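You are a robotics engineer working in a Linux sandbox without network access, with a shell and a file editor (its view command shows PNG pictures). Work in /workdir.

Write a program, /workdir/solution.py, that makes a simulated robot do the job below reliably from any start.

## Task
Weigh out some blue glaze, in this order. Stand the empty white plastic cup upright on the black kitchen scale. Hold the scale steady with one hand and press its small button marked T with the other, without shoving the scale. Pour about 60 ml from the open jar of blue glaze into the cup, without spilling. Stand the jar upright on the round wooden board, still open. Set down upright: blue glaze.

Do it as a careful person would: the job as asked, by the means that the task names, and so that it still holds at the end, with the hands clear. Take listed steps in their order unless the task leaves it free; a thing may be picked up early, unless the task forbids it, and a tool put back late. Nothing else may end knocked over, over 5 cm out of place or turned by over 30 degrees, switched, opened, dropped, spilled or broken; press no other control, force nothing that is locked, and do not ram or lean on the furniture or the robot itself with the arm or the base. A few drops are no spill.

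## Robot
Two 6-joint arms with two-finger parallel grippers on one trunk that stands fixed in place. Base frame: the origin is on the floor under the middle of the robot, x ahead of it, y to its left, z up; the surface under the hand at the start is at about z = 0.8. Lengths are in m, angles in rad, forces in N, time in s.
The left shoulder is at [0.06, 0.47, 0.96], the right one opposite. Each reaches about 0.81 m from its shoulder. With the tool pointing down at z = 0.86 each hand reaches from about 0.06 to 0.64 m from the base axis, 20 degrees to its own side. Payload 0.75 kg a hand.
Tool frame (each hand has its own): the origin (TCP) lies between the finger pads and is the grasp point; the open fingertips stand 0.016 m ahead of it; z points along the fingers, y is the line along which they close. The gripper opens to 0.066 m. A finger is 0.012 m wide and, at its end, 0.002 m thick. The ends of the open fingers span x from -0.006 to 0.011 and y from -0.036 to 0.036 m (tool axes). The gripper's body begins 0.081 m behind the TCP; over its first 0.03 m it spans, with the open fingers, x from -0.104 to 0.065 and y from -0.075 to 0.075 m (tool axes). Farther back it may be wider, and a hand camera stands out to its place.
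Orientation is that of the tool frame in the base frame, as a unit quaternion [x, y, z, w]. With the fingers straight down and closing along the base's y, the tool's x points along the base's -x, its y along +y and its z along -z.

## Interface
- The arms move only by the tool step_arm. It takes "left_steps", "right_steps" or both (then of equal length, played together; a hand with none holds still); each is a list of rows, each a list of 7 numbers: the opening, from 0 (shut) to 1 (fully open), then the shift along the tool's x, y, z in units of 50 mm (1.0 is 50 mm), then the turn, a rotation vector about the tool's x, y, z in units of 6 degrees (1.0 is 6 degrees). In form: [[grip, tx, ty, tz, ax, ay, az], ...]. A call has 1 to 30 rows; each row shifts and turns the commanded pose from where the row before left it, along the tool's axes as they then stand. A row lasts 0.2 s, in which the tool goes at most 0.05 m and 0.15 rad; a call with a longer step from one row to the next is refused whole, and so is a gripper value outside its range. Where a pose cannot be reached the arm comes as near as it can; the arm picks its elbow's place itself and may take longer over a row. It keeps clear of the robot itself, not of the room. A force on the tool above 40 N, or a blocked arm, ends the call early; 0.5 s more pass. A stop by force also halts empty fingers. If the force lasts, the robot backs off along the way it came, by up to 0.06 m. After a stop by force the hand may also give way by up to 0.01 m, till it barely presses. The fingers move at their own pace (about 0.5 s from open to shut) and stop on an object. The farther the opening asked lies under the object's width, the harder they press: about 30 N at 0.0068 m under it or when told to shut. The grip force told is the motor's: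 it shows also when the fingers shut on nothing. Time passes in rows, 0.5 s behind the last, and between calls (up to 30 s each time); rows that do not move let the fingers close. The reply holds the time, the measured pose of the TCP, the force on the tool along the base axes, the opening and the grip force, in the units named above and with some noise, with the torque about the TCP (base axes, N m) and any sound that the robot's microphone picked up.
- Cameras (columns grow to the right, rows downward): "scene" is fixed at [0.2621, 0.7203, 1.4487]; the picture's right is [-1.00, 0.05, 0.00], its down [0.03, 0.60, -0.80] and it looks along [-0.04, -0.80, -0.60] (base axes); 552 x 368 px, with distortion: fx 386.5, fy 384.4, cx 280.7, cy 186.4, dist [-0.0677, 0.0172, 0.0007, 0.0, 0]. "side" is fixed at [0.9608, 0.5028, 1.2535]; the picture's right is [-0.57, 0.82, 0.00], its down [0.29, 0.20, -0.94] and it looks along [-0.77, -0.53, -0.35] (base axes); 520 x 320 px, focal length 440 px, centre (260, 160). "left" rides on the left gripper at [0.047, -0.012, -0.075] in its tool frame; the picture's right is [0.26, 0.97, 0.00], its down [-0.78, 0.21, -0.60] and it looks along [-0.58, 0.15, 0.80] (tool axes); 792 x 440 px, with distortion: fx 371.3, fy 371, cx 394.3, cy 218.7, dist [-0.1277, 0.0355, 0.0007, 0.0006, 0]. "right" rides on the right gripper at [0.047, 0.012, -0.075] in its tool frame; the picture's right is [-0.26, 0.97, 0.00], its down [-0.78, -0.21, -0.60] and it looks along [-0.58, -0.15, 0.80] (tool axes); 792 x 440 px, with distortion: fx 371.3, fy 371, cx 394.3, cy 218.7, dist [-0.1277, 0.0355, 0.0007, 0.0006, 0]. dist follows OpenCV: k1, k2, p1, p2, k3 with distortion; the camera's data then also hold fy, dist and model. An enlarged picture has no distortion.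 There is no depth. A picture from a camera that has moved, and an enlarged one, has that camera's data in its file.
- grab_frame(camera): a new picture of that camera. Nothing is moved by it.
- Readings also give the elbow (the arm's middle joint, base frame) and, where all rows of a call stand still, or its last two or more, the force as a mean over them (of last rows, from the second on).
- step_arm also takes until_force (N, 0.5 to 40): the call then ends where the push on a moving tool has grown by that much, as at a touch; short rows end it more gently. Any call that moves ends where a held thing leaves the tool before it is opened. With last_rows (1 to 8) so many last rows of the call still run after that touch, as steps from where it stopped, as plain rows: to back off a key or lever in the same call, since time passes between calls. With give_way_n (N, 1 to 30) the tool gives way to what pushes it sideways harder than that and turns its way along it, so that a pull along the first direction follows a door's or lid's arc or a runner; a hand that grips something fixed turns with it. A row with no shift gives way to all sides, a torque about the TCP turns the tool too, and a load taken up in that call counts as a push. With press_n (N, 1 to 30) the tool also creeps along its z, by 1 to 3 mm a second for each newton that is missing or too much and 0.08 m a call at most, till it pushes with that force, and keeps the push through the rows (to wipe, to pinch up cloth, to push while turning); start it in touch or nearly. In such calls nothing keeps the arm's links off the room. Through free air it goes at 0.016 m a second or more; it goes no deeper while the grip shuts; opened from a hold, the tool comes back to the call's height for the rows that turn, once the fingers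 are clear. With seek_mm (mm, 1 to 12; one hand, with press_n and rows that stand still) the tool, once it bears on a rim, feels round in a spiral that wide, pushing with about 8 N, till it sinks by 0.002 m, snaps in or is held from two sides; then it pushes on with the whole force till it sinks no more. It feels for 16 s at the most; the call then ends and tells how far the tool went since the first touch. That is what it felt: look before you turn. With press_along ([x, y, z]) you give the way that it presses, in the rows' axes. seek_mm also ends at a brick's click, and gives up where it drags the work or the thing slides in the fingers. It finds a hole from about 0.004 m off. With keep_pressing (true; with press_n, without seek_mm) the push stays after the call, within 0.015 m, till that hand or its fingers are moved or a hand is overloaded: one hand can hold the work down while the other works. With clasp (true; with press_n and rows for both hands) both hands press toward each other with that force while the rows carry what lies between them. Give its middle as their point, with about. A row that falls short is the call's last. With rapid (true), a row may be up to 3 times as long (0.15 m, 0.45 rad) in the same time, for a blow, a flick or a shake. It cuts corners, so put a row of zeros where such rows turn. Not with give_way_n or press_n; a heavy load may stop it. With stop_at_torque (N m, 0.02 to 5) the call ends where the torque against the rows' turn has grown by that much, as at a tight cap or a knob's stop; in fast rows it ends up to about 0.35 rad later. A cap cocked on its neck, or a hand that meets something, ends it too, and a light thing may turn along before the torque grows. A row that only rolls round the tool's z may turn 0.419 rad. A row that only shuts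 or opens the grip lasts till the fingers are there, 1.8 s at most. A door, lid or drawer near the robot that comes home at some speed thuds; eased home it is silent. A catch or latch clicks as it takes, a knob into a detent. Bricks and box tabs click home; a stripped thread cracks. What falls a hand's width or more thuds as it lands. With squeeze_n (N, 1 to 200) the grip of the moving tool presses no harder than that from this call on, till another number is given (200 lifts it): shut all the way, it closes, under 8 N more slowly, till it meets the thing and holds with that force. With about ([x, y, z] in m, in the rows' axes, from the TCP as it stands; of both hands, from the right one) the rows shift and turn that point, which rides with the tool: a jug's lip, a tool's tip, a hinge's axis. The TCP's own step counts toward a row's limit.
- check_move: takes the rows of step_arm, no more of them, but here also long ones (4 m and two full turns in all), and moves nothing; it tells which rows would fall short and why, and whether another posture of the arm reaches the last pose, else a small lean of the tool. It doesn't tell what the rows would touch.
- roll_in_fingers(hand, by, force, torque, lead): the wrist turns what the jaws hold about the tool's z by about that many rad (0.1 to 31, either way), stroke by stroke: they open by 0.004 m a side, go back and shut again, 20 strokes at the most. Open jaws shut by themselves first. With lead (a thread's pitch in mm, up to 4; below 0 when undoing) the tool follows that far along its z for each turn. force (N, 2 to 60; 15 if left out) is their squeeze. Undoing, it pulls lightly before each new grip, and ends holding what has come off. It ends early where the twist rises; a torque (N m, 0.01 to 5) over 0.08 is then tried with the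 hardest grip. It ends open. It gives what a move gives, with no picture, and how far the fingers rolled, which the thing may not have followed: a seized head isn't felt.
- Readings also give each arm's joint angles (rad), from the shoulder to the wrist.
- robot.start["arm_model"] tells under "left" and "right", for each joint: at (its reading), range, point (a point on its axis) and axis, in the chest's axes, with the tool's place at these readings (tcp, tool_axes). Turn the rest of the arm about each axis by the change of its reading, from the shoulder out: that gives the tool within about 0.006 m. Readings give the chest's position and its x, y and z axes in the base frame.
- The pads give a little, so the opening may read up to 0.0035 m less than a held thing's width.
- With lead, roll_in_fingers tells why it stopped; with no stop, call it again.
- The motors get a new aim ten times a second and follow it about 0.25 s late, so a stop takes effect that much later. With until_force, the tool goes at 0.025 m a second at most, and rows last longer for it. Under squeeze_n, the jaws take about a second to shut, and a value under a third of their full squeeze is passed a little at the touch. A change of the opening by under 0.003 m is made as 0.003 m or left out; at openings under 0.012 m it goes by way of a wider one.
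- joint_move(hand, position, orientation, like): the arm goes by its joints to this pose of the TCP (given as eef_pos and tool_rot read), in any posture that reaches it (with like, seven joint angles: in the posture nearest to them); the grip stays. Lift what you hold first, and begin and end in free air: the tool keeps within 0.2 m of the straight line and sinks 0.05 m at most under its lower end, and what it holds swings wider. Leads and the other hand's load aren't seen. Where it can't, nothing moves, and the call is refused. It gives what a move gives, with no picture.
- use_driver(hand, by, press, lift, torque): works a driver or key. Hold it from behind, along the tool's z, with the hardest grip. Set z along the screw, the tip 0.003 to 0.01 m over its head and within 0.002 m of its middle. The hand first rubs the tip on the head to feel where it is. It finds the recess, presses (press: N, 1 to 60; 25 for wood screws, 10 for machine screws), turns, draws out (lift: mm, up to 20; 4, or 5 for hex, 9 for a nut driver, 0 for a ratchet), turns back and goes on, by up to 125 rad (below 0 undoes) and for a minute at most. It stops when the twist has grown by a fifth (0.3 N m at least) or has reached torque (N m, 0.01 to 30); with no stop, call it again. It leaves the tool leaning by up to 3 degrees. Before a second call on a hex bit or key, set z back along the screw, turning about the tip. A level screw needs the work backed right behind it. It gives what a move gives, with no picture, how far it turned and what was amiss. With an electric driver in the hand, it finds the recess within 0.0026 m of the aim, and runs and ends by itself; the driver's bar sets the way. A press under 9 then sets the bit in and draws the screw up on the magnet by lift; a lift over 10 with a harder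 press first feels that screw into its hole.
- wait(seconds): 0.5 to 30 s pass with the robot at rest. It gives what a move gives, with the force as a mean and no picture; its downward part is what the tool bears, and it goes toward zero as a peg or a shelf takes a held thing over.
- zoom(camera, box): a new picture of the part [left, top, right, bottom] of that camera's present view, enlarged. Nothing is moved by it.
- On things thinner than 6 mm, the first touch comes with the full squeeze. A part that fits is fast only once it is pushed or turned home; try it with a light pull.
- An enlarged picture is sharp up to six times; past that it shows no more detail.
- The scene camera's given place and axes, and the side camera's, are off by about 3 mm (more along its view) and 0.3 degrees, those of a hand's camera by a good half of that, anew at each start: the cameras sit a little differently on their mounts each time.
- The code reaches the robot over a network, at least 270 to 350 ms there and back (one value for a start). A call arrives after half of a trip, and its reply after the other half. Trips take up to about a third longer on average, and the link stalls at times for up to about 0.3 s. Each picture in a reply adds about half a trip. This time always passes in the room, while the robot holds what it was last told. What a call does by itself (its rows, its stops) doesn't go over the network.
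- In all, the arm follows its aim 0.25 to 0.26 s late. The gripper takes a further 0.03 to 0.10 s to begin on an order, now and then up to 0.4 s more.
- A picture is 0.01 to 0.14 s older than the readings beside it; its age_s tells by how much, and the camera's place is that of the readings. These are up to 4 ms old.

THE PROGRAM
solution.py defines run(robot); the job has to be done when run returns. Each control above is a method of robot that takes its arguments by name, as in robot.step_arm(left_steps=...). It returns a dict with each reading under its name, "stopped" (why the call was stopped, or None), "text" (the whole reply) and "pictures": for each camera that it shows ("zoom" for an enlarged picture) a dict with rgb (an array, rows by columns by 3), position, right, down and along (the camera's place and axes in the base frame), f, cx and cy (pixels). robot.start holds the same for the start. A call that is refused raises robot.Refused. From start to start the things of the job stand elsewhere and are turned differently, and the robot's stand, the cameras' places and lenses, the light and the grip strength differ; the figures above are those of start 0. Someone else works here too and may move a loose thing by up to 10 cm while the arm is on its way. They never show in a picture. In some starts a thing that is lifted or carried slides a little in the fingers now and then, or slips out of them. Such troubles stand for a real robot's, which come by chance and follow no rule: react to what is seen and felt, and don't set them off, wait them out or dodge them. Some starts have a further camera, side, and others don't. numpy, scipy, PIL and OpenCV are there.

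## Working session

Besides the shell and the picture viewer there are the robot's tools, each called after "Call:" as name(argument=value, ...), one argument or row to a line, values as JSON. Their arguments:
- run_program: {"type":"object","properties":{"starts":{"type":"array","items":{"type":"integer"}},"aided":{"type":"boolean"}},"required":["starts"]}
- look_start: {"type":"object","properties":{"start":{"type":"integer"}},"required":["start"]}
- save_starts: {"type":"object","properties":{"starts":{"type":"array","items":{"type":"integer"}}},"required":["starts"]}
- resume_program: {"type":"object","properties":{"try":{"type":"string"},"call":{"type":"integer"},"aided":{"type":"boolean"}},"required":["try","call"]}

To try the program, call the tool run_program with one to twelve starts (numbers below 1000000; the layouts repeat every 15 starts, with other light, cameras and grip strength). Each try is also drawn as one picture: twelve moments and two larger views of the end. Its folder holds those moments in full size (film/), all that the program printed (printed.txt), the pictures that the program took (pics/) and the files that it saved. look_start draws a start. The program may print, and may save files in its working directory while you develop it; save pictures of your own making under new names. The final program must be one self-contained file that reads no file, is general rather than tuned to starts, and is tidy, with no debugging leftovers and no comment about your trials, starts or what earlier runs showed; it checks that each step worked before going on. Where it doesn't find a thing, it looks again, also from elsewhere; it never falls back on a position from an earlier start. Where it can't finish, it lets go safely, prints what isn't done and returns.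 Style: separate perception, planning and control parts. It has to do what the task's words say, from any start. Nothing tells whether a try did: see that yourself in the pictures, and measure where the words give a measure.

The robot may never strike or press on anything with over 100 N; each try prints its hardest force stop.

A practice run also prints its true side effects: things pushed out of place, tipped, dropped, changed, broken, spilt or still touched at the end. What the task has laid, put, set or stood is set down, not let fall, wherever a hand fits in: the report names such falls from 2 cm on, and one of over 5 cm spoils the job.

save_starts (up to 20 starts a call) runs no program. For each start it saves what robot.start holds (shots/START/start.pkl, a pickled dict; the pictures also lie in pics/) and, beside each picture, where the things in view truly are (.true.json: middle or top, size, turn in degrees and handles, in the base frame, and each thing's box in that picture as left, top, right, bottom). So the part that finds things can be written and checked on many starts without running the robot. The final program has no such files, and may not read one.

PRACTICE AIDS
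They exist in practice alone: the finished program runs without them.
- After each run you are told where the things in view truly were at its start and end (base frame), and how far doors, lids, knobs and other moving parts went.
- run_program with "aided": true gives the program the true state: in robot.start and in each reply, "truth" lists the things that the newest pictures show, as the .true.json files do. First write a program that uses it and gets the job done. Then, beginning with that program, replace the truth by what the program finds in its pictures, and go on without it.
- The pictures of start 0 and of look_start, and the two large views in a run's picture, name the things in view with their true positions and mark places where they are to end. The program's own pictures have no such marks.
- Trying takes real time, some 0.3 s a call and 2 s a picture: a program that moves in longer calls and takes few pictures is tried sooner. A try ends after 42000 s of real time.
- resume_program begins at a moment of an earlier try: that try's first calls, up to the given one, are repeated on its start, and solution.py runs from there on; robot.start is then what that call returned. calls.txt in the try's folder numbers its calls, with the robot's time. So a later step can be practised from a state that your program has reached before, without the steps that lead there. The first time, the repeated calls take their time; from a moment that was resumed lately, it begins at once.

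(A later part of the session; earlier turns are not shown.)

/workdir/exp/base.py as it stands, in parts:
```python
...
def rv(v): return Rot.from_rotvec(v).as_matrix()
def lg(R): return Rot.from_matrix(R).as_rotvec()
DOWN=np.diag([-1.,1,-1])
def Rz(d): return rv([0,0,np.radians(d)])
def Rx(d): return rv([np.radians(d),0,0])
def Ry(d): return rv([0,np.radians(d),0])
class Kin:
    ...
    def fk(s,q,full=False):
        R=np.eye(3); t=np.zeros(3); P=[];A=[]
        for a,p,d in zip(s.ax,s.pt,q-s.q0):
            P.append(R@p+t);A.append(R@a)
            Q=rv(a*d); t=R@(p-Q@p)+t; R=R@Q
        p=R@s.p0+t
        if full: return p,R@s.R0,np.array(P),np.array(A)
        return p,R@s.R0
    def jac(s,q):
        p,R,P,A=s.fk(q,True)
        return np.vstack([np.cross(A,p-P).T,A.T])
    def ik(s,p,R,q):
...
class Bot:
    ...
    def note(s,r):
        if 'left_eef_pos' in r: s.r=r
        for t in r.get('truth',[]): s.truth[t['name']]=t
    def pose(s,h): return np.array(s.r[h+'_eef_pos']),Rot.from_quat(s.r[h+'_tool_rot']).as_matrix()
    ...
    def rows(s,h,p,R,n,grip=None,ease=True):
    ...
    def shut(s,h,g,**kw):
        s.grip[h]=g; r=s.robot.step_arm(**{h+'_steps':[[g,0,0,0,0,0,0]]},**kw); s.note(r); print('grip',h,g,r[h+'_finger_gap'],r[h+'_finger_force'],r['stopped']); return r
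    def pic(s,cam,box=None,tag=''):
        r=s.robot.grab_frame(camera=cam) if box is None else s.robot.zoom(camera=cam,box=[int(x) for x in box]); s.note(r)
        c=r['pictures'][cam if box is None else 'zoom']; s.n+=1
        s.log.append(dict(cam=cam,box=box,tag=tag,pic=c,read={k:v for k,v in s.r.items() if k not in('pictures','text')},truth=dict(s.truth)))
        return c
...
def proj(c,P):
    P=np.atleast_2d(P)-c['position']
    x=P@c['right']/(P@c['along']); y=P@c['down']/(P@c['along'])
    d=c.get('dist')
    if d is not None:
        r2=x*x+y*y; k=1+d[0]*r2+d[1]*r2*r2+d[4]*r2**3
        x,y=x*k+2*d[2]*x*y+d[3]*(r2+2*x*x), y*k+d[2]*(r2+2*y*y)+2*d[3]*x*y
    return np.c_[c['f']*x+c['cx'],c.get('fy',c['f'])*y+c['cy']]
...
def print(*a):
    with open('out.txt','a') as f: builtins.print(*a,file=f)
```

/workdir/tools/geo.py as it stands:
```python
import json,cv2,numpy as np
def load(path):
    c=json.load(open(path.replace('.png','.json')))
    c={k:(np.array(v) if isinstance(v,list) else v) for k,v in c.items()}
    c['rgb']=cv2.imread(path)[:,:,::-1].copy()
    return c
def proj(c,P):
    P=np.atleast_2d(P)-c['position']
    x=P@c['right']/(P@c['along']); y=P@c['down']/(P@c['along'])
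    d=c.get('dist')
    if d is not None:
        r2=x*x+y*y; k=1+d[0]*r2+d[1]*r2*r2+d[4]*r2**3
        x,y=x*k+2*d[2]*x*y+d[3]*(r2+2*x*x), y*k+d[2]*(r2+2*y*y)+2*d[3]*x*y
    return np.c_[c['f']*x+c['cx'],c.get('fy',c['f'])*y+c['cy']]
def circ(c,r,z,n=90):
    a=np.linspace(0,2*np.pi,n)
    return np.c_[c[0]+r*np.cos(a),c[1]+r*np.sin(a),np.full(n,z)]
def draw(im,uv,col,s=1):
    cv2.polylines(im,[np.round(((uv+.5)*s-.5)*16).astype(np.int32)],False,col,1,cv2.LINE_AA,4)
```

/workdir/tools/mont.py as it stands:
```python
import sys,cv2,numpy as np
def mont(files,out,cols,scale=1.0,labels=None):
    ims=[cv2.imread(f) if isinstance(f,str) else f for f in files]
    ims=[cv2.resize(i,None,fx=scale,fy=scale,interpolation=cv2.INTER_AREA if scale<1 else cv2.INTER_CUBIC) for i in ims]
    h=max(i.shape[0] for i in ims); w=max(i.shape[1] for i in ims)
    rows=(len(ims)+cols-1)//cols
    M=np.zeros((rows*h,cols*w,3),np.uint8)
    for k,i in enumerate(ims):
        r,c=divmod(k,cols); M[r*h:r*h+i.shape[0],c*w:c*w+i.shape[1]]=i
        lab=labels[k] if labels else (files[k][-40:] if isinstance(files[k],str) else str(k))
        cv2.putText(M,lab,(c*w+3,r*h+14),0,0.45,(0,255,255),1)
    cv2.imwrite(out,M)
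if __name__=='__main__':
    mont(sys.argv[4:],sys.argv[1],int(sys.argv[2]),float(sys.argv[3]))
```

```bash
cd /workdir; cat > exp/base2.py <<'E'
class Bot2(Bot):
    def __init__(s,robot,dq):
        s.trace=[]; Bot.__init__(s,robot); s.K={h:Kin(robot.start,h) for h in dq}; s.dq={h:np.radians(dq[h]) for h in dq}
        s.cmd={h:Bot.pose(s,h) for h in dq}
    def true(s,h):
        p,R=s.pose(h); K=s.K[h]; q=s.q(h); p0,R0=K.fk(q); p1,R1=K.fk(q+s.dq[h]); return p+p1-p0,R1
    def toread(s,h,p,R,q):
        K=s.K[h]; q,e=K.ik(p,R,q)
        if e>.002: print('IK miss',h,e)
        return (*K.fk(q-s.dq[h]),q)
    def send(s,rows,**kw):
        n=len(list(rows.values())[0])
        for k in range(0,n,30):
            r=s.robot.step_arm(**{h+'_steps':x[k:k+30] for h,x in rows.items()},**kw); s.note(r)
            for h,x in rows.items():
                p,R=s.cmd[h]
                for w in x[k:k+30]: p=p+R@np.array(w[1:4])*.05; R=R@rv(np.radians(6)*np.array(w[4:]))
                s.cmd[h]=p,R
            s.trace.append(dict(cmd=dict(s.cmd),hands=list(rows),kw=kw,read={k:v for k,v in r.items() if k not in('pictures','truth')}))
            extra=[l for l in r['text'].split('\n') if not l.startswith(('left','right','chest','time_s'))]
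            if extra: print('   TEXT',extra)
            if r['stopped']: print('STOP',r['stopped']); break
        return r
    def path(s,h,poses,hold=0,**kw):
        p0,R0=s.pose(h); q=s.q(h)+s.dq[h]; rows=[]
        for P,R in poses:
            p1,R1,q=s.toread(h,P,R,q); rows.append([s.grip[h],*(R0.T@(p1-p0)/.05).tolist(),*(np.degrees(lg(R0.T@R1))/6).tolist()]); p0,R0=p1,R1
        r=s.send({h:rows+[[s.grip[h],0,0,0,0,0,0]]*hold},**kw); p,Rt=s.true(h)
        print(f"t={s.r['time_s']} {h} err",np.round((p-P)*1000,1),np.round(np.degrees(lg(Rt@R.T)),1),'F',s.r[h+'_wrist_force'],'gap',s.r[h+'_finger_gap'],s.r[h+'_finger_force'])
        return r
    def go(s,h,p,R,v=.03,w=.1,grip=None,fix=0,**kw):
        if grip is not None: s.grip[h]=grip
        for i in range(1+fix):
            p0,R0=s.true(h); d=lg(R0.T@R); n=max(1,int(np.ceil(np.linalg.norm(p-p0)/v)),int(np.ceil(np.linalg.norm(d)/w)))
            if i and np.linalg.norm(p-p0)<.0015: break
            r=s.path(h,[(p0+(p-p0)*u,R0@rv(d*u)) for u in np.linspace(0,1,n+1)[1:]],**kw)
        return r
    def look(s,cam,P,half=.08,tag=''):
        c=s.robot.start['pictures'][cam]; uv=proj(c,P)[0]; k=half*c['f']/np.linalg.norm(P-c['position']); H,W=c['rgb'].shape[:2]
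        return s.pic(cam,[max(0,uv[0]-k*1.5),max(0,uv[1]-k),min(W,uv[0]+k*1.5),min(H,uv[1]+k)],tag)
    def show(s,*names):
        for n in names: print('   TRUTH',s.truth.get(n))
    def save(s):
        pickle.dump(dict(log=s.log,trace=s.trace,start={k:v for k,v in s.robot.start.items()}),open('log.pkl','wb'))
def pinch(d,lean=0,out=0):
    """tool y along horizontal d, leaning about it"""
    z=np.array([0,0,-1.]); R=np.c_[np.cross(d,z),d,z]; return R@Rx(out)@Ry(lean)
def az(a): return np.array([np.cos(np.radians(a)),np.sin(np.radians(a)),0])
UP=np.array([0,0,1.])
DQ2=dict(left=[-1.8,-1.3,1.3,5.4,-.6,2.3],right=[1.5,.4,-1.4,-3.5,1.6,.3])
E
cat > exp/e2.py <<'E'
def run(robot):
    b=Bot2(robot,DQ2); T=b.truth
    cup=np.array(T['mixing cup']['centre']); pan=np.array(T['scale pan']['top']); jar=np.array(T['blue glaze jar']['centre'])
    b.go('right',np.array([.25,-.36,1.05]),DOWN@Rz(-40))
    d=az(120); R=pinch(d,0,0); R=rv(np.cross(UP,d)*np.radians(6))@R
    g=np.array([*cup[:2],.872])+d*.0385
    h='left'
    b.go(h,g-R[:,2]*.1,R,fix=1); b.pic(h)
    b.go(h,g-R[:,2]*.03,R,fix=2,grip=.5); b.pic(h)
    b.go(h,g,R,v=.01,fix=2); b.pic(h); b.look('side',g,.07)
    b.shut(h,0,squeeze_n=15); b.pic(h); b.show('mixing cup')
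    b.go(h,g+UP*.05,R,v=.015,fix=1); b.pic(h); b.look('side',g,.09); b.show('mixing cup')
    g2=g+pan-np.array([*cup[:2],.8])
    b.go(h,g2+UP*.025,R,fix=1); b.pic(h); b.show('mixing cup')
    b.go(h,g2,R,v=.005,fix=2); b.pic(h); b.show('mixing cup')
    b.shut(h,.4); b.go(h,g2-R[:,2]*.06,R,v=.015);  b.look('scene',pan,.13); b.show('mixing cup','scale')
    b.go(h,np.array([.27,.2,1.05]),DOWN@Rz(60),grip=1.); b.pic(h)
    h='right'; d=az(160); R=pinch(d,0); g=np.array([*jar[:2],.885])-d*.0305
    b.go(h,g+UP*.1,R,fix=1); b.pic(h)
    b.go(h,g+UP*.03,R,fix=2,grip=.45); b.pic(h)
    b.go(h,g,R,v=.01,fix=2); b.pic(h); b.look('side',g,.06)
    b.shut(h,0); b.pic(h); b.look('side',g,.06); b.show('blue glaze jar')
    b.go(h,g+UP*.03,R,v=.01,fix=1); b.pic(h); b.look('side',g,.08); b.show('blue glaze jar')
    b.save()
E
cat exp/base.py exp/base2.py exp/e2.py > solution.py
```

```text
(no output)
```

Call:
run_program(
  starts=[2],
  aided=true,
)

```text
start 2: the program ran to its end; ended at 51 s after 44 calls; force stops 0; side effects: glaze blue is still touched; picture: runs/005_start2/film.png
truly, at the start (base frame, m): mixing cup middle [0.297, 0.18, 0.838], turned -114.0 degrees; scale pan top [0.391, -0.032, 0.818], turned -91.0 degrees; scale middle [0.373, -0.032, 0.809], turned -91.0 degrees; scale tare button middle [0.286, -0.085, 0.819], slid to -0.0 (shut 0.0, open 0.002); blue glaze jar middle [0.304, -0.183, 0.841], turned 85.0 degrees; wooden bat middle [0.375, -0.36, 0.804], turned -90.0 degrees; rolling pin middle [0.535, -0.34, 0.828], turned -90.0 degrees; large ball of soft clay middle [0.6, 0.06, 0.834]; small ball of soft clay middle [0.61, -0.055, 0.831]; clay board middle [0.605, 0.0, 0.806], turned -88.0 degrees; wooden rib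 middle [0.58, 0.222, 0.803], turned -20.0 degrees; cut-out clay disc middle [0.63, -0.33, 0.809], turned -90.0 degrees
truly, at the end (base frame, m): mixing cup middle [0.388, -0.033, 0.856], turned -116.0 degrees; scale pan top [0.391, -0.032, 0.818], turned -91.0 degrees; scale middle [0.373, -0.032, 0.809], turned -91.0 degrees; scale tare button middle [0.286, -0.085, 0.819], slid to -0.0 (shut 0.0, open 0.002); blue glaze jar middle [0.3, -0.186, 0.878], turned 94.0 degrees; wooden bat middle [0.375, -0.36, 0.804], turned -90.0 degrees; rolling pin middle [0.535, -0.34, 0.828], turned -90.0 degrees; small ball of soft clay middle [0.61, -0.055, 0.831]; clay board middle [0.605, 0.0, 0.806], turned -88.0 degrees; scrap dish middle [0.65, -0.33, 0.818], turned -90.0 degrees; cut-out clay disc middle [0.65, -0.35, 0.809], turned -90.0 degrees; cut-out clay disc middle [0.67, -0.33, 0.809], turned -90.0 degrees; large ball of soft clay middle [0.6, 0.06, 0.834]; blue glaze jar lid middle [0.35, -0.56, 0.807], turned -90.0 degrees; wooden rib middle [0.58, 0.222, 0.803], turned -20.0 degrees; cordless drill middle [0.608, 0.399, 0.893], turned 10.0 degrees
truly, parts that move: scale tare button slides from 0 (shut) to 2 (open) mm: -0 at the start, -0 to -0 on the way, -0 at the end
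```

```bash
cd /workdir; cut -c1-200 runs/005_start2/out.txt; python3 tools/mont.py view/a.png 4 0.6 $(ls runs/005_start2/pics/*.png | tail -n +5)
```

```text
t=2.2 right err [ 1.5  1.6 -0.6] [ 0.2  0.2 -0.1] F [8.1, 6.2, 5.7] gap 0.066 0.1
t=4.5 left err [ 0.3 -1.7 -2.4] [ 0.1  0.7 -0.5] F [7.4, -10.9, 1.8] gap 0.066 0.0
t=5.5 left err [ 0.8  1.2 -1. ] [ 0.  -0.   0.6] F [10.5, -10.3, 1.9] gap 0.066 0.0
t=7.5 left err [ 0.7 -1.5 10.7] [-1.1 -1.1  0.4] F [2.0, -0.1, 6.9] gap 0.033 0.1
t=8.5 left err [-0.5 -0.1 -0.5] [-0.2  0.  -0.4] F [-1.4, 0.3, 4.6] gap 0.033 0.1
t=10.5 left err [0.6 0.3 0.2] [-0. -0.  0.] F [2.9, -0.8, 5.4] gap 0.033 0.0
grip left 0 0.0035 14.0 None
   TRUTH {'name': 'mixing cup', 'centre': [0.295, 0.18, 0.838], 'size': [0.08, 0.078, 0.075], 'yaw': -116.0, 'tilt': 0, 'foot_top_z': [0.8, 0.875]}
t=16.3 left err [ -2.8   3.2 -13.5] [1.5 1.1 0.1] F [2.1, 0.2, -9.9] gap 0.0035 14.4
t=17.5 left err [-0.1 -0.3  0.8] [0.3 0.  0.1] F [0.6, -0.4, -9.8] gap 0.0035 14.4
   TRUTH {'name': 'mixing cup', 'centre': [0.295, 0.179, 0.892], 'size': [0.08, 0.078, 0.075], 'yaw': -116.0, 'tilt': 0, 'foot_top_z': [0.854, 0.93]}
t=21.0 left err [ 0.7 -0.  15.7] [-1.1 -0.8  0. ] F [-12.4, 21.0, -4.2] gap 0.0035 14.3
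t=22.0 left err [ 1.4 -1.5  2.2] [-0.2 -0.1  0. ] F [-4.7, 8.8, 2.0] gap 0.0035 14.2
   TRUTH {'name': 'mixing cup', 'centre': [0.389, -0.033, 0.881], 'size': [0.08, 0.078, 0.075], 'yaw': -116.0, 'tilt': 0, 'foot_top_z': [0.843, 0.919]}
t=24.5 left err [ 0.8 -1.7  2.5] [-0.2 -0.2 -0.2] F [1.8, -3.6, 5.2] gap 0.0035 14.5
t=25.6 left err [ 1.1 -1.5  1.1] [-0.3 -0.3 -0.2] F [10.4, -16.7, 12.7] gap 0.0035 14.3
t=26.6 left err [ 1.1 -1.5  1.1] [-0.4 -0.3 -0.2] F [9.8, -16.0, 11.6] gap 0.0035 13.8
   TRUTH {'name': 'mixing cup', 'centre': [0.388, -0.033, 0.856], 'size': [0.08, 0.078, 0.075], 'yaw': -116.0, 'tilt': 0, 'foot_top_z': [0.818, 0.893]}
grip left 0.4 0.0265 0.0 None
t=30.4 left err [ -1.5   1.2 -25.4] [ 2.5  1.6 -0.1] F [-1.2, 2.8, -8.0] gap 0.0265 0.1
   TRUTH {'name': 'mixing cup', 'centre': [0.388, -0.033, 0.856], 'size': [0.08, 0.078, 0.075], 'yaw': -116.0, 'tilt': 0, 'foot_top_z': [0.818, 0.893]}
   TRUTH {'name': 'scale', 'centre': [0.373, -0.032, 0.809], 'size': [0.17, 0.22, 0.018], 'yaw': -91.0, 'tilt': 0, 'foot_top_z': [0.8, 0.818]}
t=35.0 left err [-0.5 -0.7  6.8] [-2.2 -0.7  0.8] F [9.0, -11.2, 3.2] gap 0.066 0.0
t=37.8 right err [-3.1 -4.4  1.7] [-0.3 -0.1 -0.3] F [-9.0, -8.6, -2.1] gap 0.066 0.0
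t=38.8 right err [0.9 1.9 0.3] [-0.2 -0.2  0. ] F [-9.3, -9.5, -2.6] gap 0.066 0.0
t=40.7 right err [2.5 2.9 5.3] [ 0.5 -0.6  0.4] F [2.2, 1.2, 6.2] gap 0.03 0.1
t=41.8 right err [-0.3  0.8 -0.7] [ 0.2 -0.   0.1] F [0.7, 2.9, 4.9] gap 0.03 0.0
t=43.8 right err [ 0.6 -0.6 -0.5] [ 0.1  0.2 -0. ] F [0.9, 1.4, 6.1] gap 0.03 0.0
grip right 0 0.0048 23.2 None
   TRUTH {'name': 'blue glaze jar', 'centre': [0.3, -0.189, 0.846], 'size': [0.076, 0.076, 0.083], 'yaw': 94.0, 'tilt': 10, 'foot_top_z': [0.797, 0.894]}
t=48.7 right err [ -3.  -3. -17.] [-1.7  1.6 -0.3] F [-0.2, -0.2, -11.0] gap 0.0048 22.9
t=49.9 right err [-0.2  0.1  0.1] [-0.1  0.1  0. ] F [-0.1, 0.3, -10.9] gap 0.0048 22.6
   TRUTH {'name': 'blue glaze jar', 'centre': [0.3, -0.186, 0.878], 'size': [0.076, 0.076, 0.083], 'yaw': 94.0, 'tilt': 10, 'foot_top_z': [0.829, 0.927]}
```

View /workdir/view/a.png

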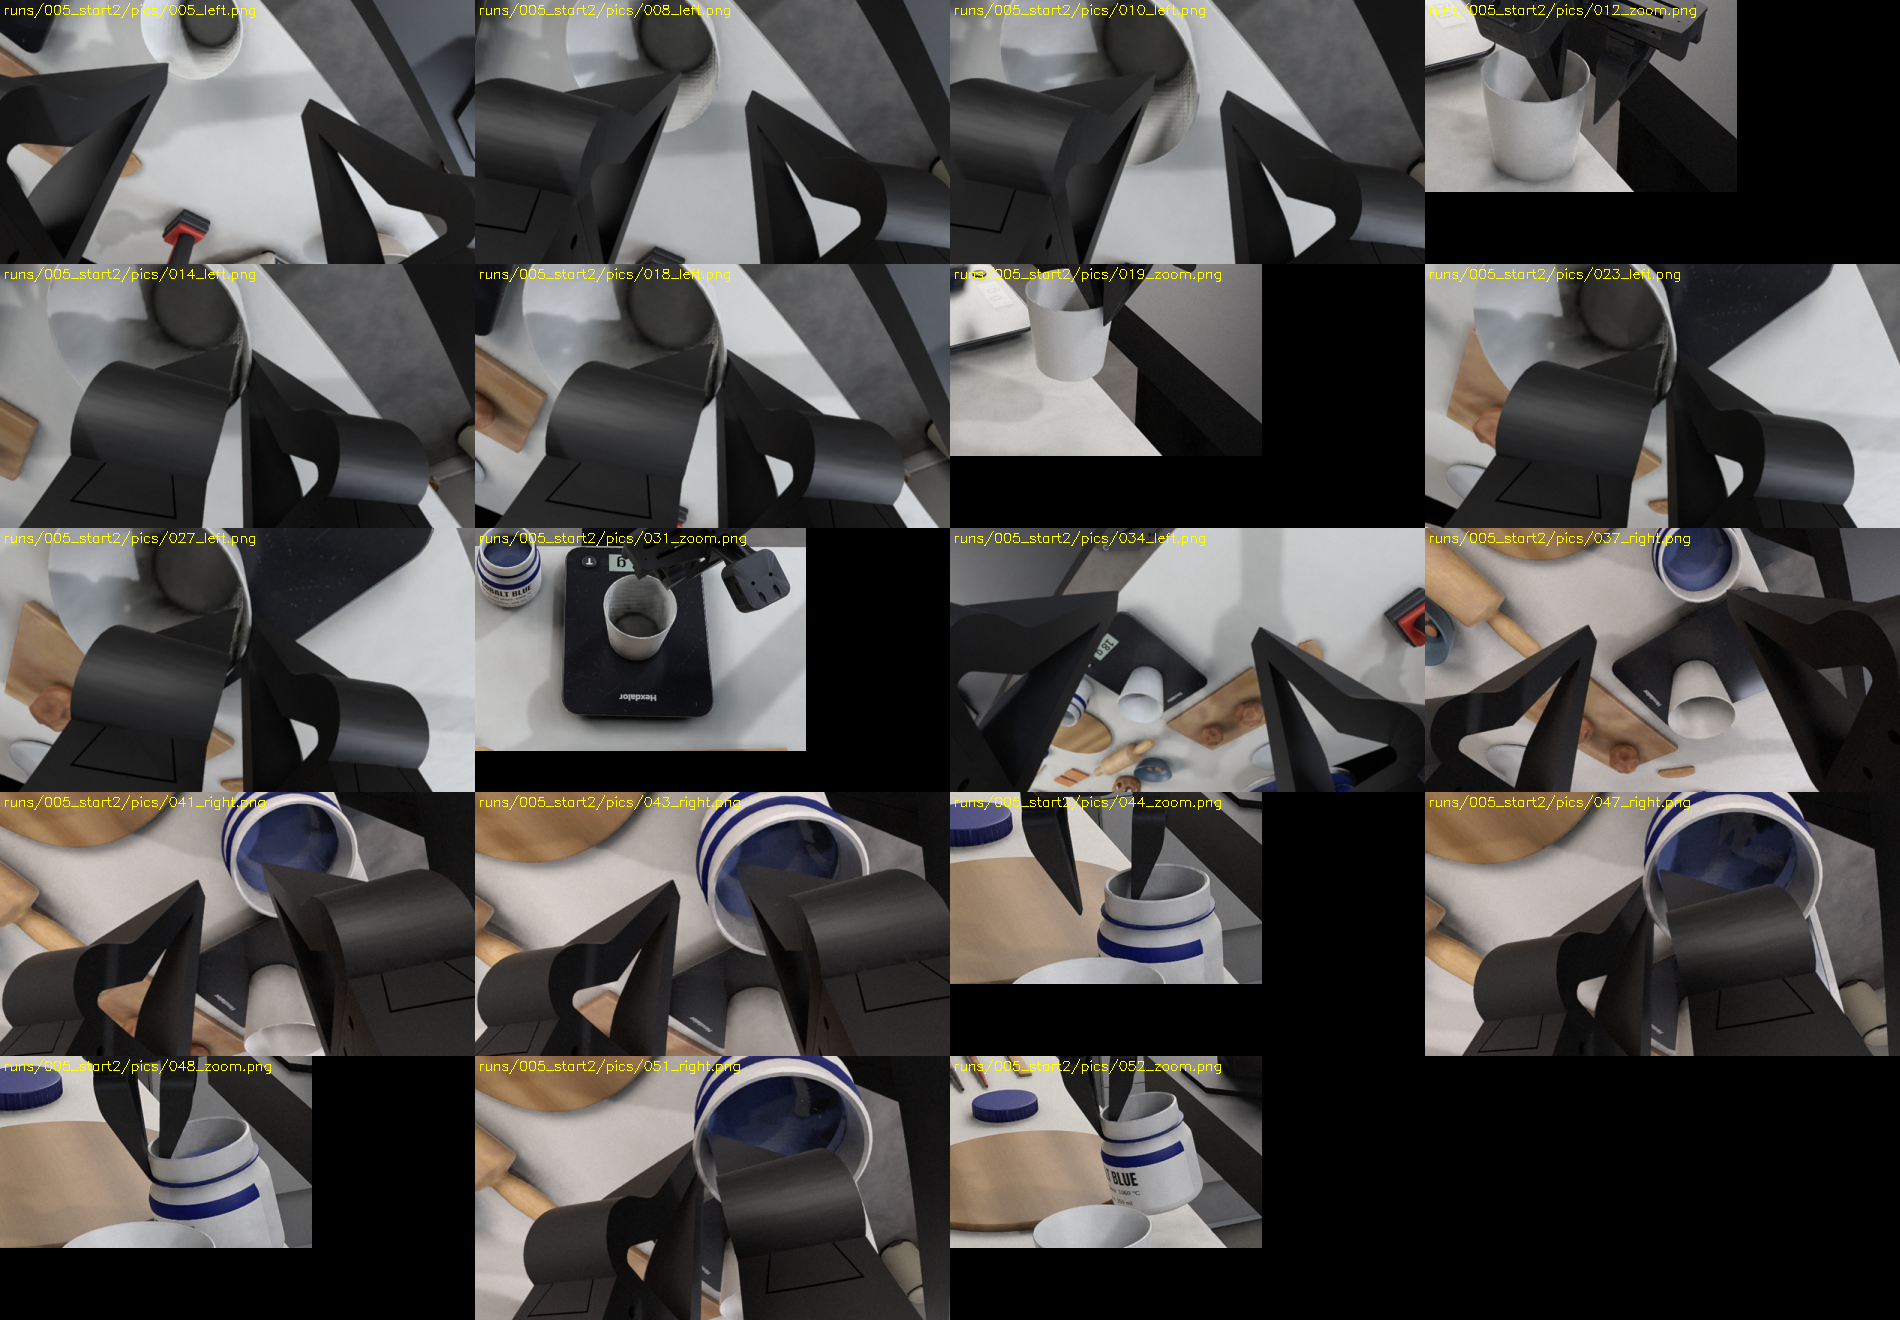

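```bash
cd /workdir; python3 tools/mont.py view/a.png 3 1.2 runs/005_start2/pics/0{44,48,52}_zoom.png; cat > /tmp/b.py <<'E'
exec(open('exp/base.py').read()); del print
import sys
D=pickle.load(open(sys.argv[1]+'/log.pkl','rb')); st=D['start']
np.set_printoptions(precision=2)
for h in('left','right'):
    K=Kin(st,h); qp=K.q0; A=[];B=[]
    for t in D['trace']:
        if h not in t['hands']: continue
        r=t['read']; q=np.array(r[h+'_joint angles'])[K.ix]; p,R=np.array(r[h+'_eef_pos']),Rot.from_quat(r[h+'_tool_rot']).as_matrix()
        J=K.jac(q); pc,Rc=t['cmd'][h]; lag=np.linalg.solve(J,np.r_[pc-p,lg(Rc@R.T)])
        tau=-J.T@np.r_[r[h+'_wrist_force'],r[h+'_ft_torque']]
        print(h[0],r['time_s'],'mv',np.degrees(q-qp).round(1),'lag',np.degrees(lag),'tau',tau); qp=q; A.append(lag);B.append(tau)
    A=np.array(A);B=np.array(B)
    for j in range(6): c=np.polyfit(A[:,j],B[:,j],1); print(j,c,np.std(B[:,j]-np.polyval(c,A[:,j])))
E
python3 /tmp/b.py runs/005_start2
```

```text
l 4.5 mv [-11.  -28.7  60.9  -3.6 -37.6  13.8] lag [ 0.12 -0.7   0.35 -0.48 -0.22  0.9 ] tau [-0.57  0.1   4.03 -0.19  2.26  0.01]
l 5.5 mv [ 0.  -0.8  0.5 -0.6 -0.2  1.3] lag [ 0.31 -0.74  0.2  -0.39 -0.1   0.49] tau [0.29 0.05 4.45 0.28 2.51 0.02]
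l 7.5 mv [  0.7   5.4   6.3   0.  -13.3   0.2] lag [ 0.03  0.99  0.36 -0.15 -0.41 -0.23] tau [0.5  2.   2.01 0.36 0.   0.02]
l 8.5 mv [-0.2  1.6  0.4  0.5 -0.6 -1.3] lag [ 0.06  1.08  0.12 -0.41 -0.13  0.33] tau [-0.29  1.27  0.64 -0.04 -0.35  0.02]
l 10.5 mv [-0.1  4.1  1.6 -0.1 -5.6  0.3] lag [ 0.18  1.1   0.14 -0.53 -0.15  0.66] tau [ 0.63  1.62  1.87  0.2   0.13 -0.05]
l 16.3 mv [ 0.3 -3.8 -3.7 -0.4  9.4  0.8] lag [ 0.12 -0.81 -0.74 -0.28  0.53  0.22] tau [ 0.55 -2.87 -1.86  0.09  0.51 -0.  ]
l 17.5 mv [ 0.  -1.5 -1.1 -0.1  1.1  0. ] lag [ 0.   -0.83 -0.51 -0.13  0.16  0.06] tau [-0.01 -2.9  -2.11 -0.05  0.4   0.04]
l 21.0 mv [  7.1  41.6 -65.1  -0.8  21.8   7.6] lag [ 0.06  0.97 -1.02 -0.25  0.21  0.06] tau [ 0.7  -2.89 -6.39 -0.1  -4.6   0.02]
l 22.0 mv [ 0.   1.7 -0.6  0.   0.   0. ] lag [ 0.09  0.79 -0.31 -0.25  0.01  0.09] tau [ 0.56  0.2  -2.08  0.13 -2.4   0.04]
l 24.5 mv [ 0.1  0.9  3.   0.  -3.9 -0.1] lag [ 0.01  0.61  0.48 -0.15 -0.39  0.11] tau [-0.21  2.76  2.15  0.15  0.41 -0.02]
l 25.6 mv [ 0.  -0.1  0.6  0.  -0.7  0. ] lag [ 0.01  0.58  0.73 -0.12 -0.16  0.16] tau [-0.24  8.18  8.44  0.17  3.68 -0.06]
l 26.6 mv [ 0.  -0.1  0.   0.   0.   0. ] lag [ 0.01  0.53  1.   -0.09  0.05  0.21] tau [-0.4   7.75  8.14  0.06  3.77  0.01]
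l 30.4 mv [-0.1 -0.5 -5.4  0.   9.4  0. ] lag [-0.14 -2.27  0.55  0.12 -0.56  0.12] tau [ 0.27 -4.12 -2.66  0.01 -0.21  0.  ]
l 35.0 mv [ -4.4 -46.6  44.2   0.4   3.3 -93.5] lag [ 0.07 -0.85  0.26 -0.54  0.43 -0.37] tau [-0.01  0.13  4.35  0.09  3.29 -0.05]
0 [54.38  0.06] 0.3982331911160823
1 [107.17   0.75] 3.0029577866089303
2 [347.05   0.8 ] 2.3792827468150453
3 [2.28 0.09] 0.1442350421673054
4 [4.7  0.68] 2.2580468522317476
5 [0.16 0.  ] 0.030340734861492826
r 2.2 mv [-21.2 -30.2  37.4   3.6  -8.4 -59.9] lag [ 0.04 -0.4   0.18 -0.24  0.23 -0.01] tau [-0.23  0.14  3.57 -0.28  1.74 -0.01]
r 37.8 mv [ 15.4  32.1 -20.8  -0.5 -11.2 -14.3] lag [ 0.22  0.81 -0.81 -0.23 -0.03 -0.03] tau [-0.14 -0.85 -4.31 -0.04 -2.82 -0.03]
r 38.8 mv [ 0.2  1.3 -1.4  0.   0.  -0.1] lag [-0.    0.42 -0.24  0.01 -0.26 -0.3 ] tau [ 0.04 -0.75 -4.37  0.03 -2.68 -0.05]
r 40.7 mv [ -0.1   3.6   8.1   0.2 -12.5  -0.5] lag [-0.05  0.74  0.4   0.04 -0.37 -0.  ] tau [ 0.29  2.24  2.22 -0.04  0.23 -0.03]
r 41.8 mv [-0.1  0.3  0.9  0.2 -0.5  0.1] lag [-0.12  0.73  0.26 -0.09 -0.05  0.08] tau [-0.66  1.72  1.86 -0.24  0.2   0.05]
r 43.8 mv [-0.2  2.7  2.4  0.1 -4.8 -0.1] lag [ 0.11  0.57  0.4  -0.34 -0.22  0.29] tau [-0.21  2.18  1.85  0.01  0.03  0.06]
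r 48.7 mv [ 0.2 -0.6 -2.  -0.3  4.8  0.6] lag [ 0.08 -1.73 -0.29  0.03  0.2  -0.08] tau [-0.05 -3.91 -2.61  0.25  0.33  0.06]
r 49.9 mv [ 0.  -2.1 -0.6  0.1  0.5 -0.4] lag [ 0.07 -1.81 -0.15 -0.01 -0.05  0.  ] tau [-0.04 -3.84 -2.55  0.11  0.37 -0.05]
0 [25.95 -0.15] 0.25230375526190796
1 [110.08  -0.22] 1.1818898006350078
2 [385.96  -0.33] 1.4709429725614735
3 [29.71  0.03] 0.14301421425152105
4 [175.04  -0.12] 1.3570737212945512
5 [10.48  0.  ] 0.03764293039029764
```

View /workdir/view/a.png

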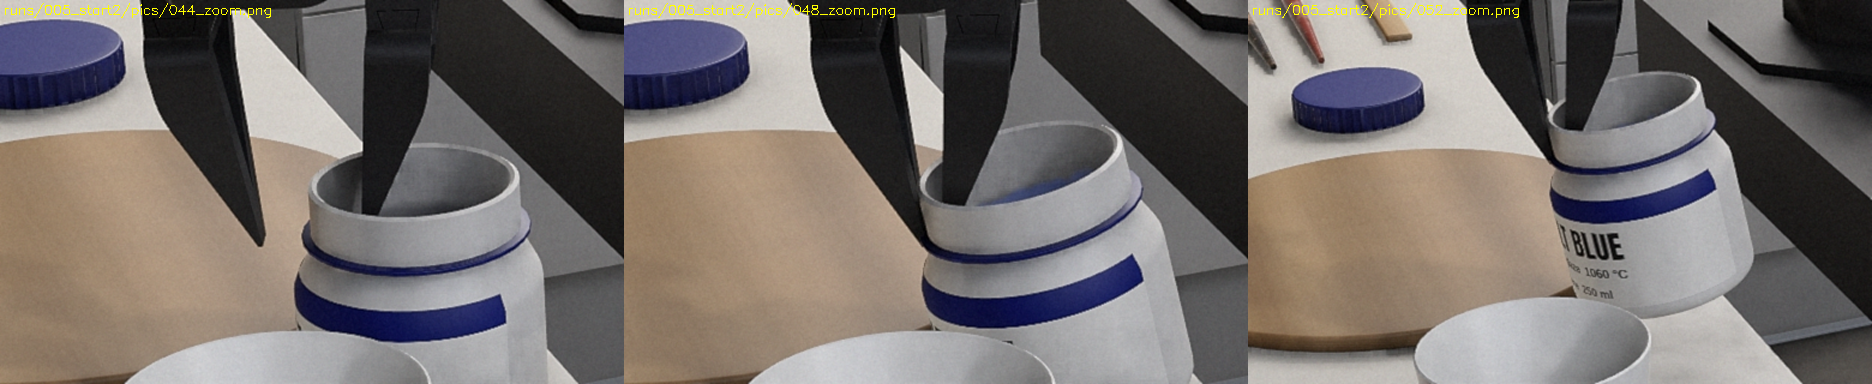

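```bash
cd /workdir; cat > exp/e3.py <<'E'
def run(robot):
    b=Bot2(robot,DQ2); T=b.truth; h='left'
    sc=np.array(T['scale']['centre']); Y=Rz(T['scale']['yaw']); spot=sc+Y@np.array([-.06,-.087,.009]); disp=sc+Y@np.array([0,-.087,.009])
    b.go('right',np.array([.25,-.36,1.05]),DOWN@Rz(-40))
    R=Rz(-60)@DOWN
    b.go(h,spot+UP*.08,R,grip=0.); b.go(h,spot+UP*.04,R,fix=1)
    def st(dz,n=1,**kw):
        b.send({h:[[0,0,0,-dz/50,0,0,0]]*n},**kw); rep(f'{dz}x{n} {kw}')
    def rep(t):
        p,_=b.true(h); print(t,b.r['time_s'],'tip',np.round((p-spot-UP*.016)*1e3,1),'cmd-meas',np.round((b.cmd[h][0]-b.pose(h)[0])*1e3,1),'F',b.r[h+'_wrist_force'],b.r.get(h+'_mean force'))
    def wait(t): b.note(robot.wait(seconds=t)); rep(f'wait {t}')
    rep('start'); wait(3)
    for i in range(6): st(3)
    wait(3)
    for i in range(8): st(-3)
    wait(3)
    for i in range(10): st(-3)
    wait(3); b.look('scene',disp,.06)
    for i in range(8): st(3)
    wait(3)
    b.go(h,spot+UP*.035,R,v=.01,fix=1); rep('back')
    st(-2,20,until_force=6); wait(1)
    b.go(h,spot+UP*.035,R,v=.01,fix=1); rep('back')
    b.go(h,spot+UP*.022,R,v=.01,fix=1); rep('near')
    st(0,10,press_n=5,keep_pressing=True); wait(2); b.look('scene',disp,.06)
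    b.go(h,spot+UP*.06,R,v=.01); rep('back')
    b.save()
E
cat exp/base.py exp/base2.py exp/e3.py > solution.py
```

```text
(no output)
```

Call:
run_program(
  starts=[2],
  aided=true,
)

```text
start 2: the program ran to its end; ended at 79 s after 53 calls; force stops 0; side effects: none; picture: runs/006_start2/film.png
truly, at the start (base frame, m): mixing cup middle [0.297, 0.18, 0.838], turned -114.0 degrees; scale pan top [0.391, -0.032, 0.818], turned -91.0 degrees; scale middle [0.373, -0.032, 0.809], turned -91.0 degrees; scale tare button middle [0.286, -0.085, 0.819], slid to -0.0 (shut 0.0, open 0.002); blue glaze jar middle [0.304, -0.183, 0.841], turned 85.0 degrees; wooden bat middle [0.375, -0.36, 0.804], turned -90.0 degrees; rolling pin middle [0.535, -0.34, 0.828], turned -90.0 degrees; large ball of soft clay middle [0.6, 0.06, 0.834]; small ball of soft clay middle [0.61, -0.055, 0.831]; clay board middle [0.605, 0.0, 0.806], turned -88.0 degrees; wooden rib middle [0.58, 0.222, 0.803], turned -20.0 degrees; cut-out clay disc middle [0.63, -0.33, 0.809], turned -90.0 degrees
truly, at the end (base frame, m): mixing cup middle [0.297, 0.18, 0.838], turned -114.0 degrees; scale pan top [0.373, 0.037, 0.818], turned -93.0 degrees; scale middle [0.355, 0.038, 0.809], turned -93.0 degrees; scale tare button middle [0.266, -0.011, 0.819], slid to -0.0 (shut 0.0, open 0.002); blue glaze jar middle [0.304, -0.183, 0.841], turned 85.0 degrees; wooden bat middle [0.375, -0.36, 0.804], turned -90.0 degrees; large ball of soft clay middle [0.6, 0.06, 0.834]; blue glaze jar lid middle [0.35, -0.56, 0.807], turned -90.0 degrees; clay board middle [0.605, 0.0, 0.806], turned -88.0 degrees; small ball of soft clay middle [0.61, -0.055, 0.831]; wooden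 rib middle [0.58, 0.222, 0.803], turned -20.0 degrees; rolling pin middle [0.535, -0.34, 0.828], turned -90.0 degrees; bisque test tile middle [0.52, -0.62, 0.804], turned -90.0 degrees; cut-out clay disc middle [0.63, -0.33, 0.809], turned -90.0 degrees
truly, parts that move: scale tare button slides from 0 (shut) to 2 (open) mm: -0 at the start, -0 to -0 on the way, -0 at the end
```

```bash
cd /workdir; cut -c1-200 runs/006_start2/out.txt; python3 tools/mont.py view/a.png 4 0.8 runs/006_start2/pics/*zoom.png
```

```text
t=2.1 right err [ 1.7  2.4 -0.6] [ 0.2  0.2 -0.1] F [8.1, 5.9, 5.7] gap 0.066 0.1
t=5.2 left err [ 0.9 -1.1  8.4] [-0.7 -0.3  0.4] F [0.9, -2.9, 5.7] gap 0.0 18.1
t=6.4 left err [ 0.9 -0.5  0.7] [-0.1 -0.  -0.3] F [1.9, -3.6, 4.9] gap 0.0 18.1
start 6.4 tip [ 0.9 -0.5 24.7] cmd-meas [-1.8  2.  -9.4] F [1.9, -3.6, 4.9] None
wait 3 10.3 tip [ 0.5 -0.3 22.9] cmd-meas [-1.4  1.8 -7.6] F [0.4, -0.9, 4.9] [0.74, -1.65, 4.97]
3x1 {} 11.3 tip [ 0.5 -0.2 22.7] cmd-meas [-1.6  1.5 -4.4] F [-0.1, 1.6, 2.4] None
3x1 {} 12.4 tip [ 0.   0.7 22.4] cmd-meas [-1.4  0.4 -1.1] F [-2.0, 4.2, 0.1] None
3x1 {} 13.4 tip [-1.1  2.  22.4] cmd-meas [-0.6 -1.   1.8] F [-3.0, 8.1, -1.8] None
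3x1 {} 14.5 tip [-1.5  2.5 23.3] cmd-meas [-0.4 -1.8  3.9] F [-4.0, 11.3, -3.9] None
3x1 {} 15.5 tip [-1.9  3.2 23.8] cmd-meas [-0.3 -2.7  6.4] F [-2.9, 8.0, -5.1] None
3x1 {} 16.6 tip [-2.5  3.7 25. ] cmd-meas [-0.1 -3.3  8.1] F [-1.9, 6.6, -5.4] None
wait 3 20.4 tip [-2.3  2.8 26.1] cmd-meas [-0.2 -2.4  7. ] F [-1.2, 2.4, -4.2] [-1.79, 5.02, -5.24]
-3x1 {} 21.4 tip [-2.4  2.6 26.3] cmd-meas [ 0.2 -2.1  3.9] F [0.8, 0.0, -1.3] None
-3x1 {} 22.5 tip [-1.6  0.9 26.5] cmd-meas [-0.3 -0.2  0.7] F [3.0, -7.8, 2.2] None
-3x1 {} 23.5 tip [-1.5  0.7 25.4] cmd-meas [-0.2  0.3 -1.2] F [3.7, -8.7, 2.7] None
-3x1 {} 24.6 tip [-1.  -0.2 25.3] cmd-meas [-0.4  1.3 -4.1] F [1.1, -3.6, 3.8] None
-3x1 {} 25.6 tip [-1.2 -0.4 24.3] cmd-meas [-0.   1.7 -6.1] F [1.7, -3.8, 5.6] None
-3x1 {} 26.7 tip [-0.8 -1.2 23.3] cmd-meas [-0.1  2.7 -8.1] F [-0.6, -1.7, 5.0] None
-3x1 {} 27.7 tip [-0.5 -1.3 21.2] cmd-meas [-0.1  3.1 -8.9] F [1.4, -3.2, 5.5] None
-3x1 {} 28.8 tip [-0.9 -0.5 17.4] cmd-meas [ 0.5  2.4 -8.1] F [0.0, -0.1, 5.1] None
wait 3 32.6 tip [-0.6 -0.  16.1] cmd-meas [ 0.2  1.9 -6.8] F [-2.5, 2.2, 3.9] [-1.78, 2.62, 3.91]
-3x1 {} 33.6 tip [-0.4 -0.4 14.1] cmd-meas [ 0.3  2.5 -7.7] F [0.3, -1.0, 5.0] None
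-3x1 {} 34.7 tip [-0.3 -0.9 11.6] cmd-meas [ 0.5  3.2 -8.2] F [1.2, -3.6, 6.0] None
-3x1 {} 35.7 tip [ 0.1 -0.8  8.7] cmd-meas [ 0.4  3.2 -8.2] F [0.3, -2.3, 5.6] None
-3x1 {} 36.8 tip [ 0.2 -0.2  5.1] cmd-meas [ 0.5  2.8 -7.6] F [0.4, -1.3, 5.3] None
-3x1 {} 37.8 tip [ 0.7 -0.6  3.9] cmd-meas [ 0.3  3.4 -9.4] F [1.5, -3.7, 11.1] None
-3x1 {} 38.8 tip [ 0.7 -0.6  3.9] cmd-meas [  0.5   3.6 -12.4] F [-3.2, 2.7, 12.0] None
-3x1 {} 39.9 tip [ 0.8 -0.7  3.9] cmd-meas [  0.6   3.8 -15.4] F [-2.5, 1.1, 17.6] None
-3x1 {} 40.9 tip [ 0.8 -0.7  3.9] cmd-meas [  0.8   4.  -18.4] F [-0.4, -4.3, 21.1] None
-3x1 {} 42.0 tip [ 0.8 -0.6  3.9] cmd-meas [  1.    4.2 -21.3] F [-2.3, -1.3, 25.4] None
-3x1 {} 43.0 tip [ 0.8 -0.7  3.9] cmd-meas [  1.3   4.5 -24.3] F [-3.2, 1.0, 29.4] None
wait 3 46.8 tip [ 0.8 -0.7  3.9] cmd-meas [  1.3   4.5 -24.3] F [-4.0, 3.9, 28.4] [-3.76, 2.86, 28.88]
3x1 {} 48.4 tip [ 0.8 -0.7  3.9] cmd-meas [  1.    4.3 -21.3] F [-5.3, 7.8, 23.9] None
3x1 {} 49.5 tip [ 0.8 -0.7  3.9] cmd-meas [  0.8   4.1 -18.4] F [-7.4, 9.8, 19.5] None
3x1 {} 50.5 tip [ 0.7 -0.6  3.9] cmd-meas [  0.7   3.8 -15.4] F [-4.8, 7.2, 15.5] None
3x1 {} 51.5 tip [ 0.7 -0.6  3.9] cmd-meas [  0.5   3.7 -12.4] F [-8.3, 16.6, 8.4] None
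3x1 {} 52.6 tip [ 0.7 -0.5  3.9] cmd-meas [ 0.3  3.4 -9.4] F [-7.9, 14.7, 4.6] None
3x1 {} 53.6 tip [ 0.5 -0.1  3.9] cmd-meas [ 0.3  2.7 -6.4] F [-7.8, 14.4, 2.0] None
3x1 {} 54.7 tip [-0.4  1.6  3.9] cmd-meas [ 0.9  0.8 -3.4] F [-7.0, 16.2, 0.8] None
3x1 {} 55.7 tip [-0.6  2.5  4. ] cmd-meas [ 0.8 -0.3 -0.5] F [-5.6, 11.0, -0.5] None
wait 3 59.6 tip [-0.3  2.2  4.3] cmd-meas [ 0.5  0.1 -0.9] F [-3.9, 9.4, -1.0] [-4.62, 9.8, -0.81]
t=60.8 left err [ -1.2   3.2 -12.5] [ 1.2  0.5 -0. ] F [-2.0, 4.7, -6.7] gap 0.0 17.7
t=62.1 left err [-0.5  1.3 -3.8] [ 0.7  0.2 -0. ] F [-0.8, 0.5, -9.1] gap 0.0 18.3
back 62.1 tip [-0.5  1.3 15.2] cmd-meas [ 1.9 -4.3 15.5] F [-0.8, 0.5, -9.1] None
   TEXT ["stopped in row 6 (left hand): the force on the tool changed by as much as was asked; the commanded pose now lies on the row's line, as far along as the tool got"]
STOP stopped in row 6 (left hand): the force on the tool changed by as much as was asked; the commanded pose now lies on the row's line, as far along as the tool got
-2x20 {'until_force': 6} 64.2 tip [ 1.  -1.9 16. ] cmd-meas [  4.    0.  -25.1] F [1.3, -3.8, 2.0] None
wait 1 66.1 tip [ 2.  -3.5 15. ] cmd-meas [  3.2   1.6 -24.1] F [5.2, -10.4, 2.0] [4.0, -9.34, 1.52]
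t=67.1 left err [ 0.6 -0.7 -5.3] [-0.3 -0.1  0.2] F [4.8, -11.4, -3.4] gap 0.0 18.7
t=68.3 left err [-1.2  3.4 -5. ] [1.  0.5 0.1] F [0.6, -1.7, -6.5] gap 0.0 18.3
back 68.3 tip [-1.2  3.4 14. ] cmd-meas [  3.7  -1.2 -13.7] F [0.6, -1.7, -6.5] None
t=69.3 left err [0.8 0.1 8.2] [-0.   0.   0.1] F [1.7, -4.6, -0.1] gap 0.0 17.9
t=70.3 left err [ 2.2 -3.3  7.8] [-0.9 -0.6 -0. ] F [2.6, -5.3, 3.6] gap 0.0 18.1
near 70.3 tip [ 2.2 -3.3 13.8] cmd-meas [  0.8   1.9 -29.8] F [2.6, -5.3, 3.6] None
0x10 {'press_n': 5, 'keep_pressing': True} 73.2 tip [ 2.7 -4.3  4. ] cmd-meas [  0.6   3.  -20. ] F [1.0, -1.4, 8.2] [1.52, -3.46, 9.47]
wait 2 76.0 tip [ 2.6 -4.3  4. ] cmd-meas [  0.7   3.  -20. ] F [1.1, -2.3, 9.8] [0.97, -2.5, 9.82]
t=78.4 left err [ -2.6   6.2 -25.6] [ 2.2  1.1 -0.1] F [-0.5, 0.6, -8.6] gap 0.0 18.2
back 78.4 tip [-2.6  6.2 18.4] cmd-meas [ 3.6 -3.8  5.8] F [-0.5, 0.6, -8.6] None
```

View /workdir/view/a.png

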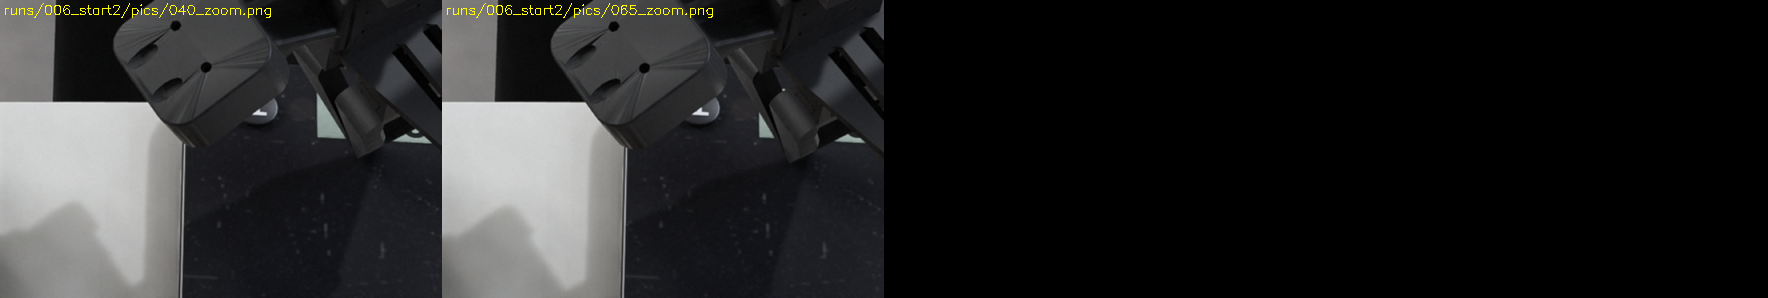

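```bash
cd /workdir; cat > /tmp/a.py <<'E'
import sys; sys.path.insert(0,'tools')
from geo import *
from mont import mont
from scipy.optimize import least_squares
from scipy.ndimage import map_coordinates
ims=[]
for n,ctr,rings,top in [('001',[.428,-.179],[(.032,.883),(.0295,.883),(.0345,.8685),(.032,.870),(.038,.855),(.038,.847),(.038,.806),(.035,.8)],(.032,.883)),('002',[.329,.288],[(.0395,.875),(.032,.8)],(.0395,.875))]:
    c=load(f'runs/002_start0/pics/{n}_zoom.png'); im=cv2.resize(c['rgb'][:,:,::-1],None,fx=3,fy=3,interpolation=cv2.INTER_CUBIC)
    uv=proj(c,circ(ctr,*top)); print(((uv.min(0)+.5)*3-[390,0]),((uv.max(0)+.5)*3-[390,0]))
    tgt={'001':([104,170],[548,347]),'002':([99,140],[693,436])}[n]
    off=((np.add(*tgt)/2+[390,0])/3-.5)-(uv.min(0)+uv.max(0))/2; print(off)
    for r,z in rings: draw(im,proj(c,circ(ctr,r,z))+off,(0,0,255),3)
    ims.append(im[:,390:1200])
mont(ims,'view/a.png',2)
E
python3 /tmp/a.py
```

```text
[ 83.77894078 177.61238037] [526.45341613 353.09278382]
[ 6.96127385 -2.28419403]
[ 88.45638405 144.10180815] [672.21934736 437.71208722]
[ 5.22071143 -0.96898256]
```

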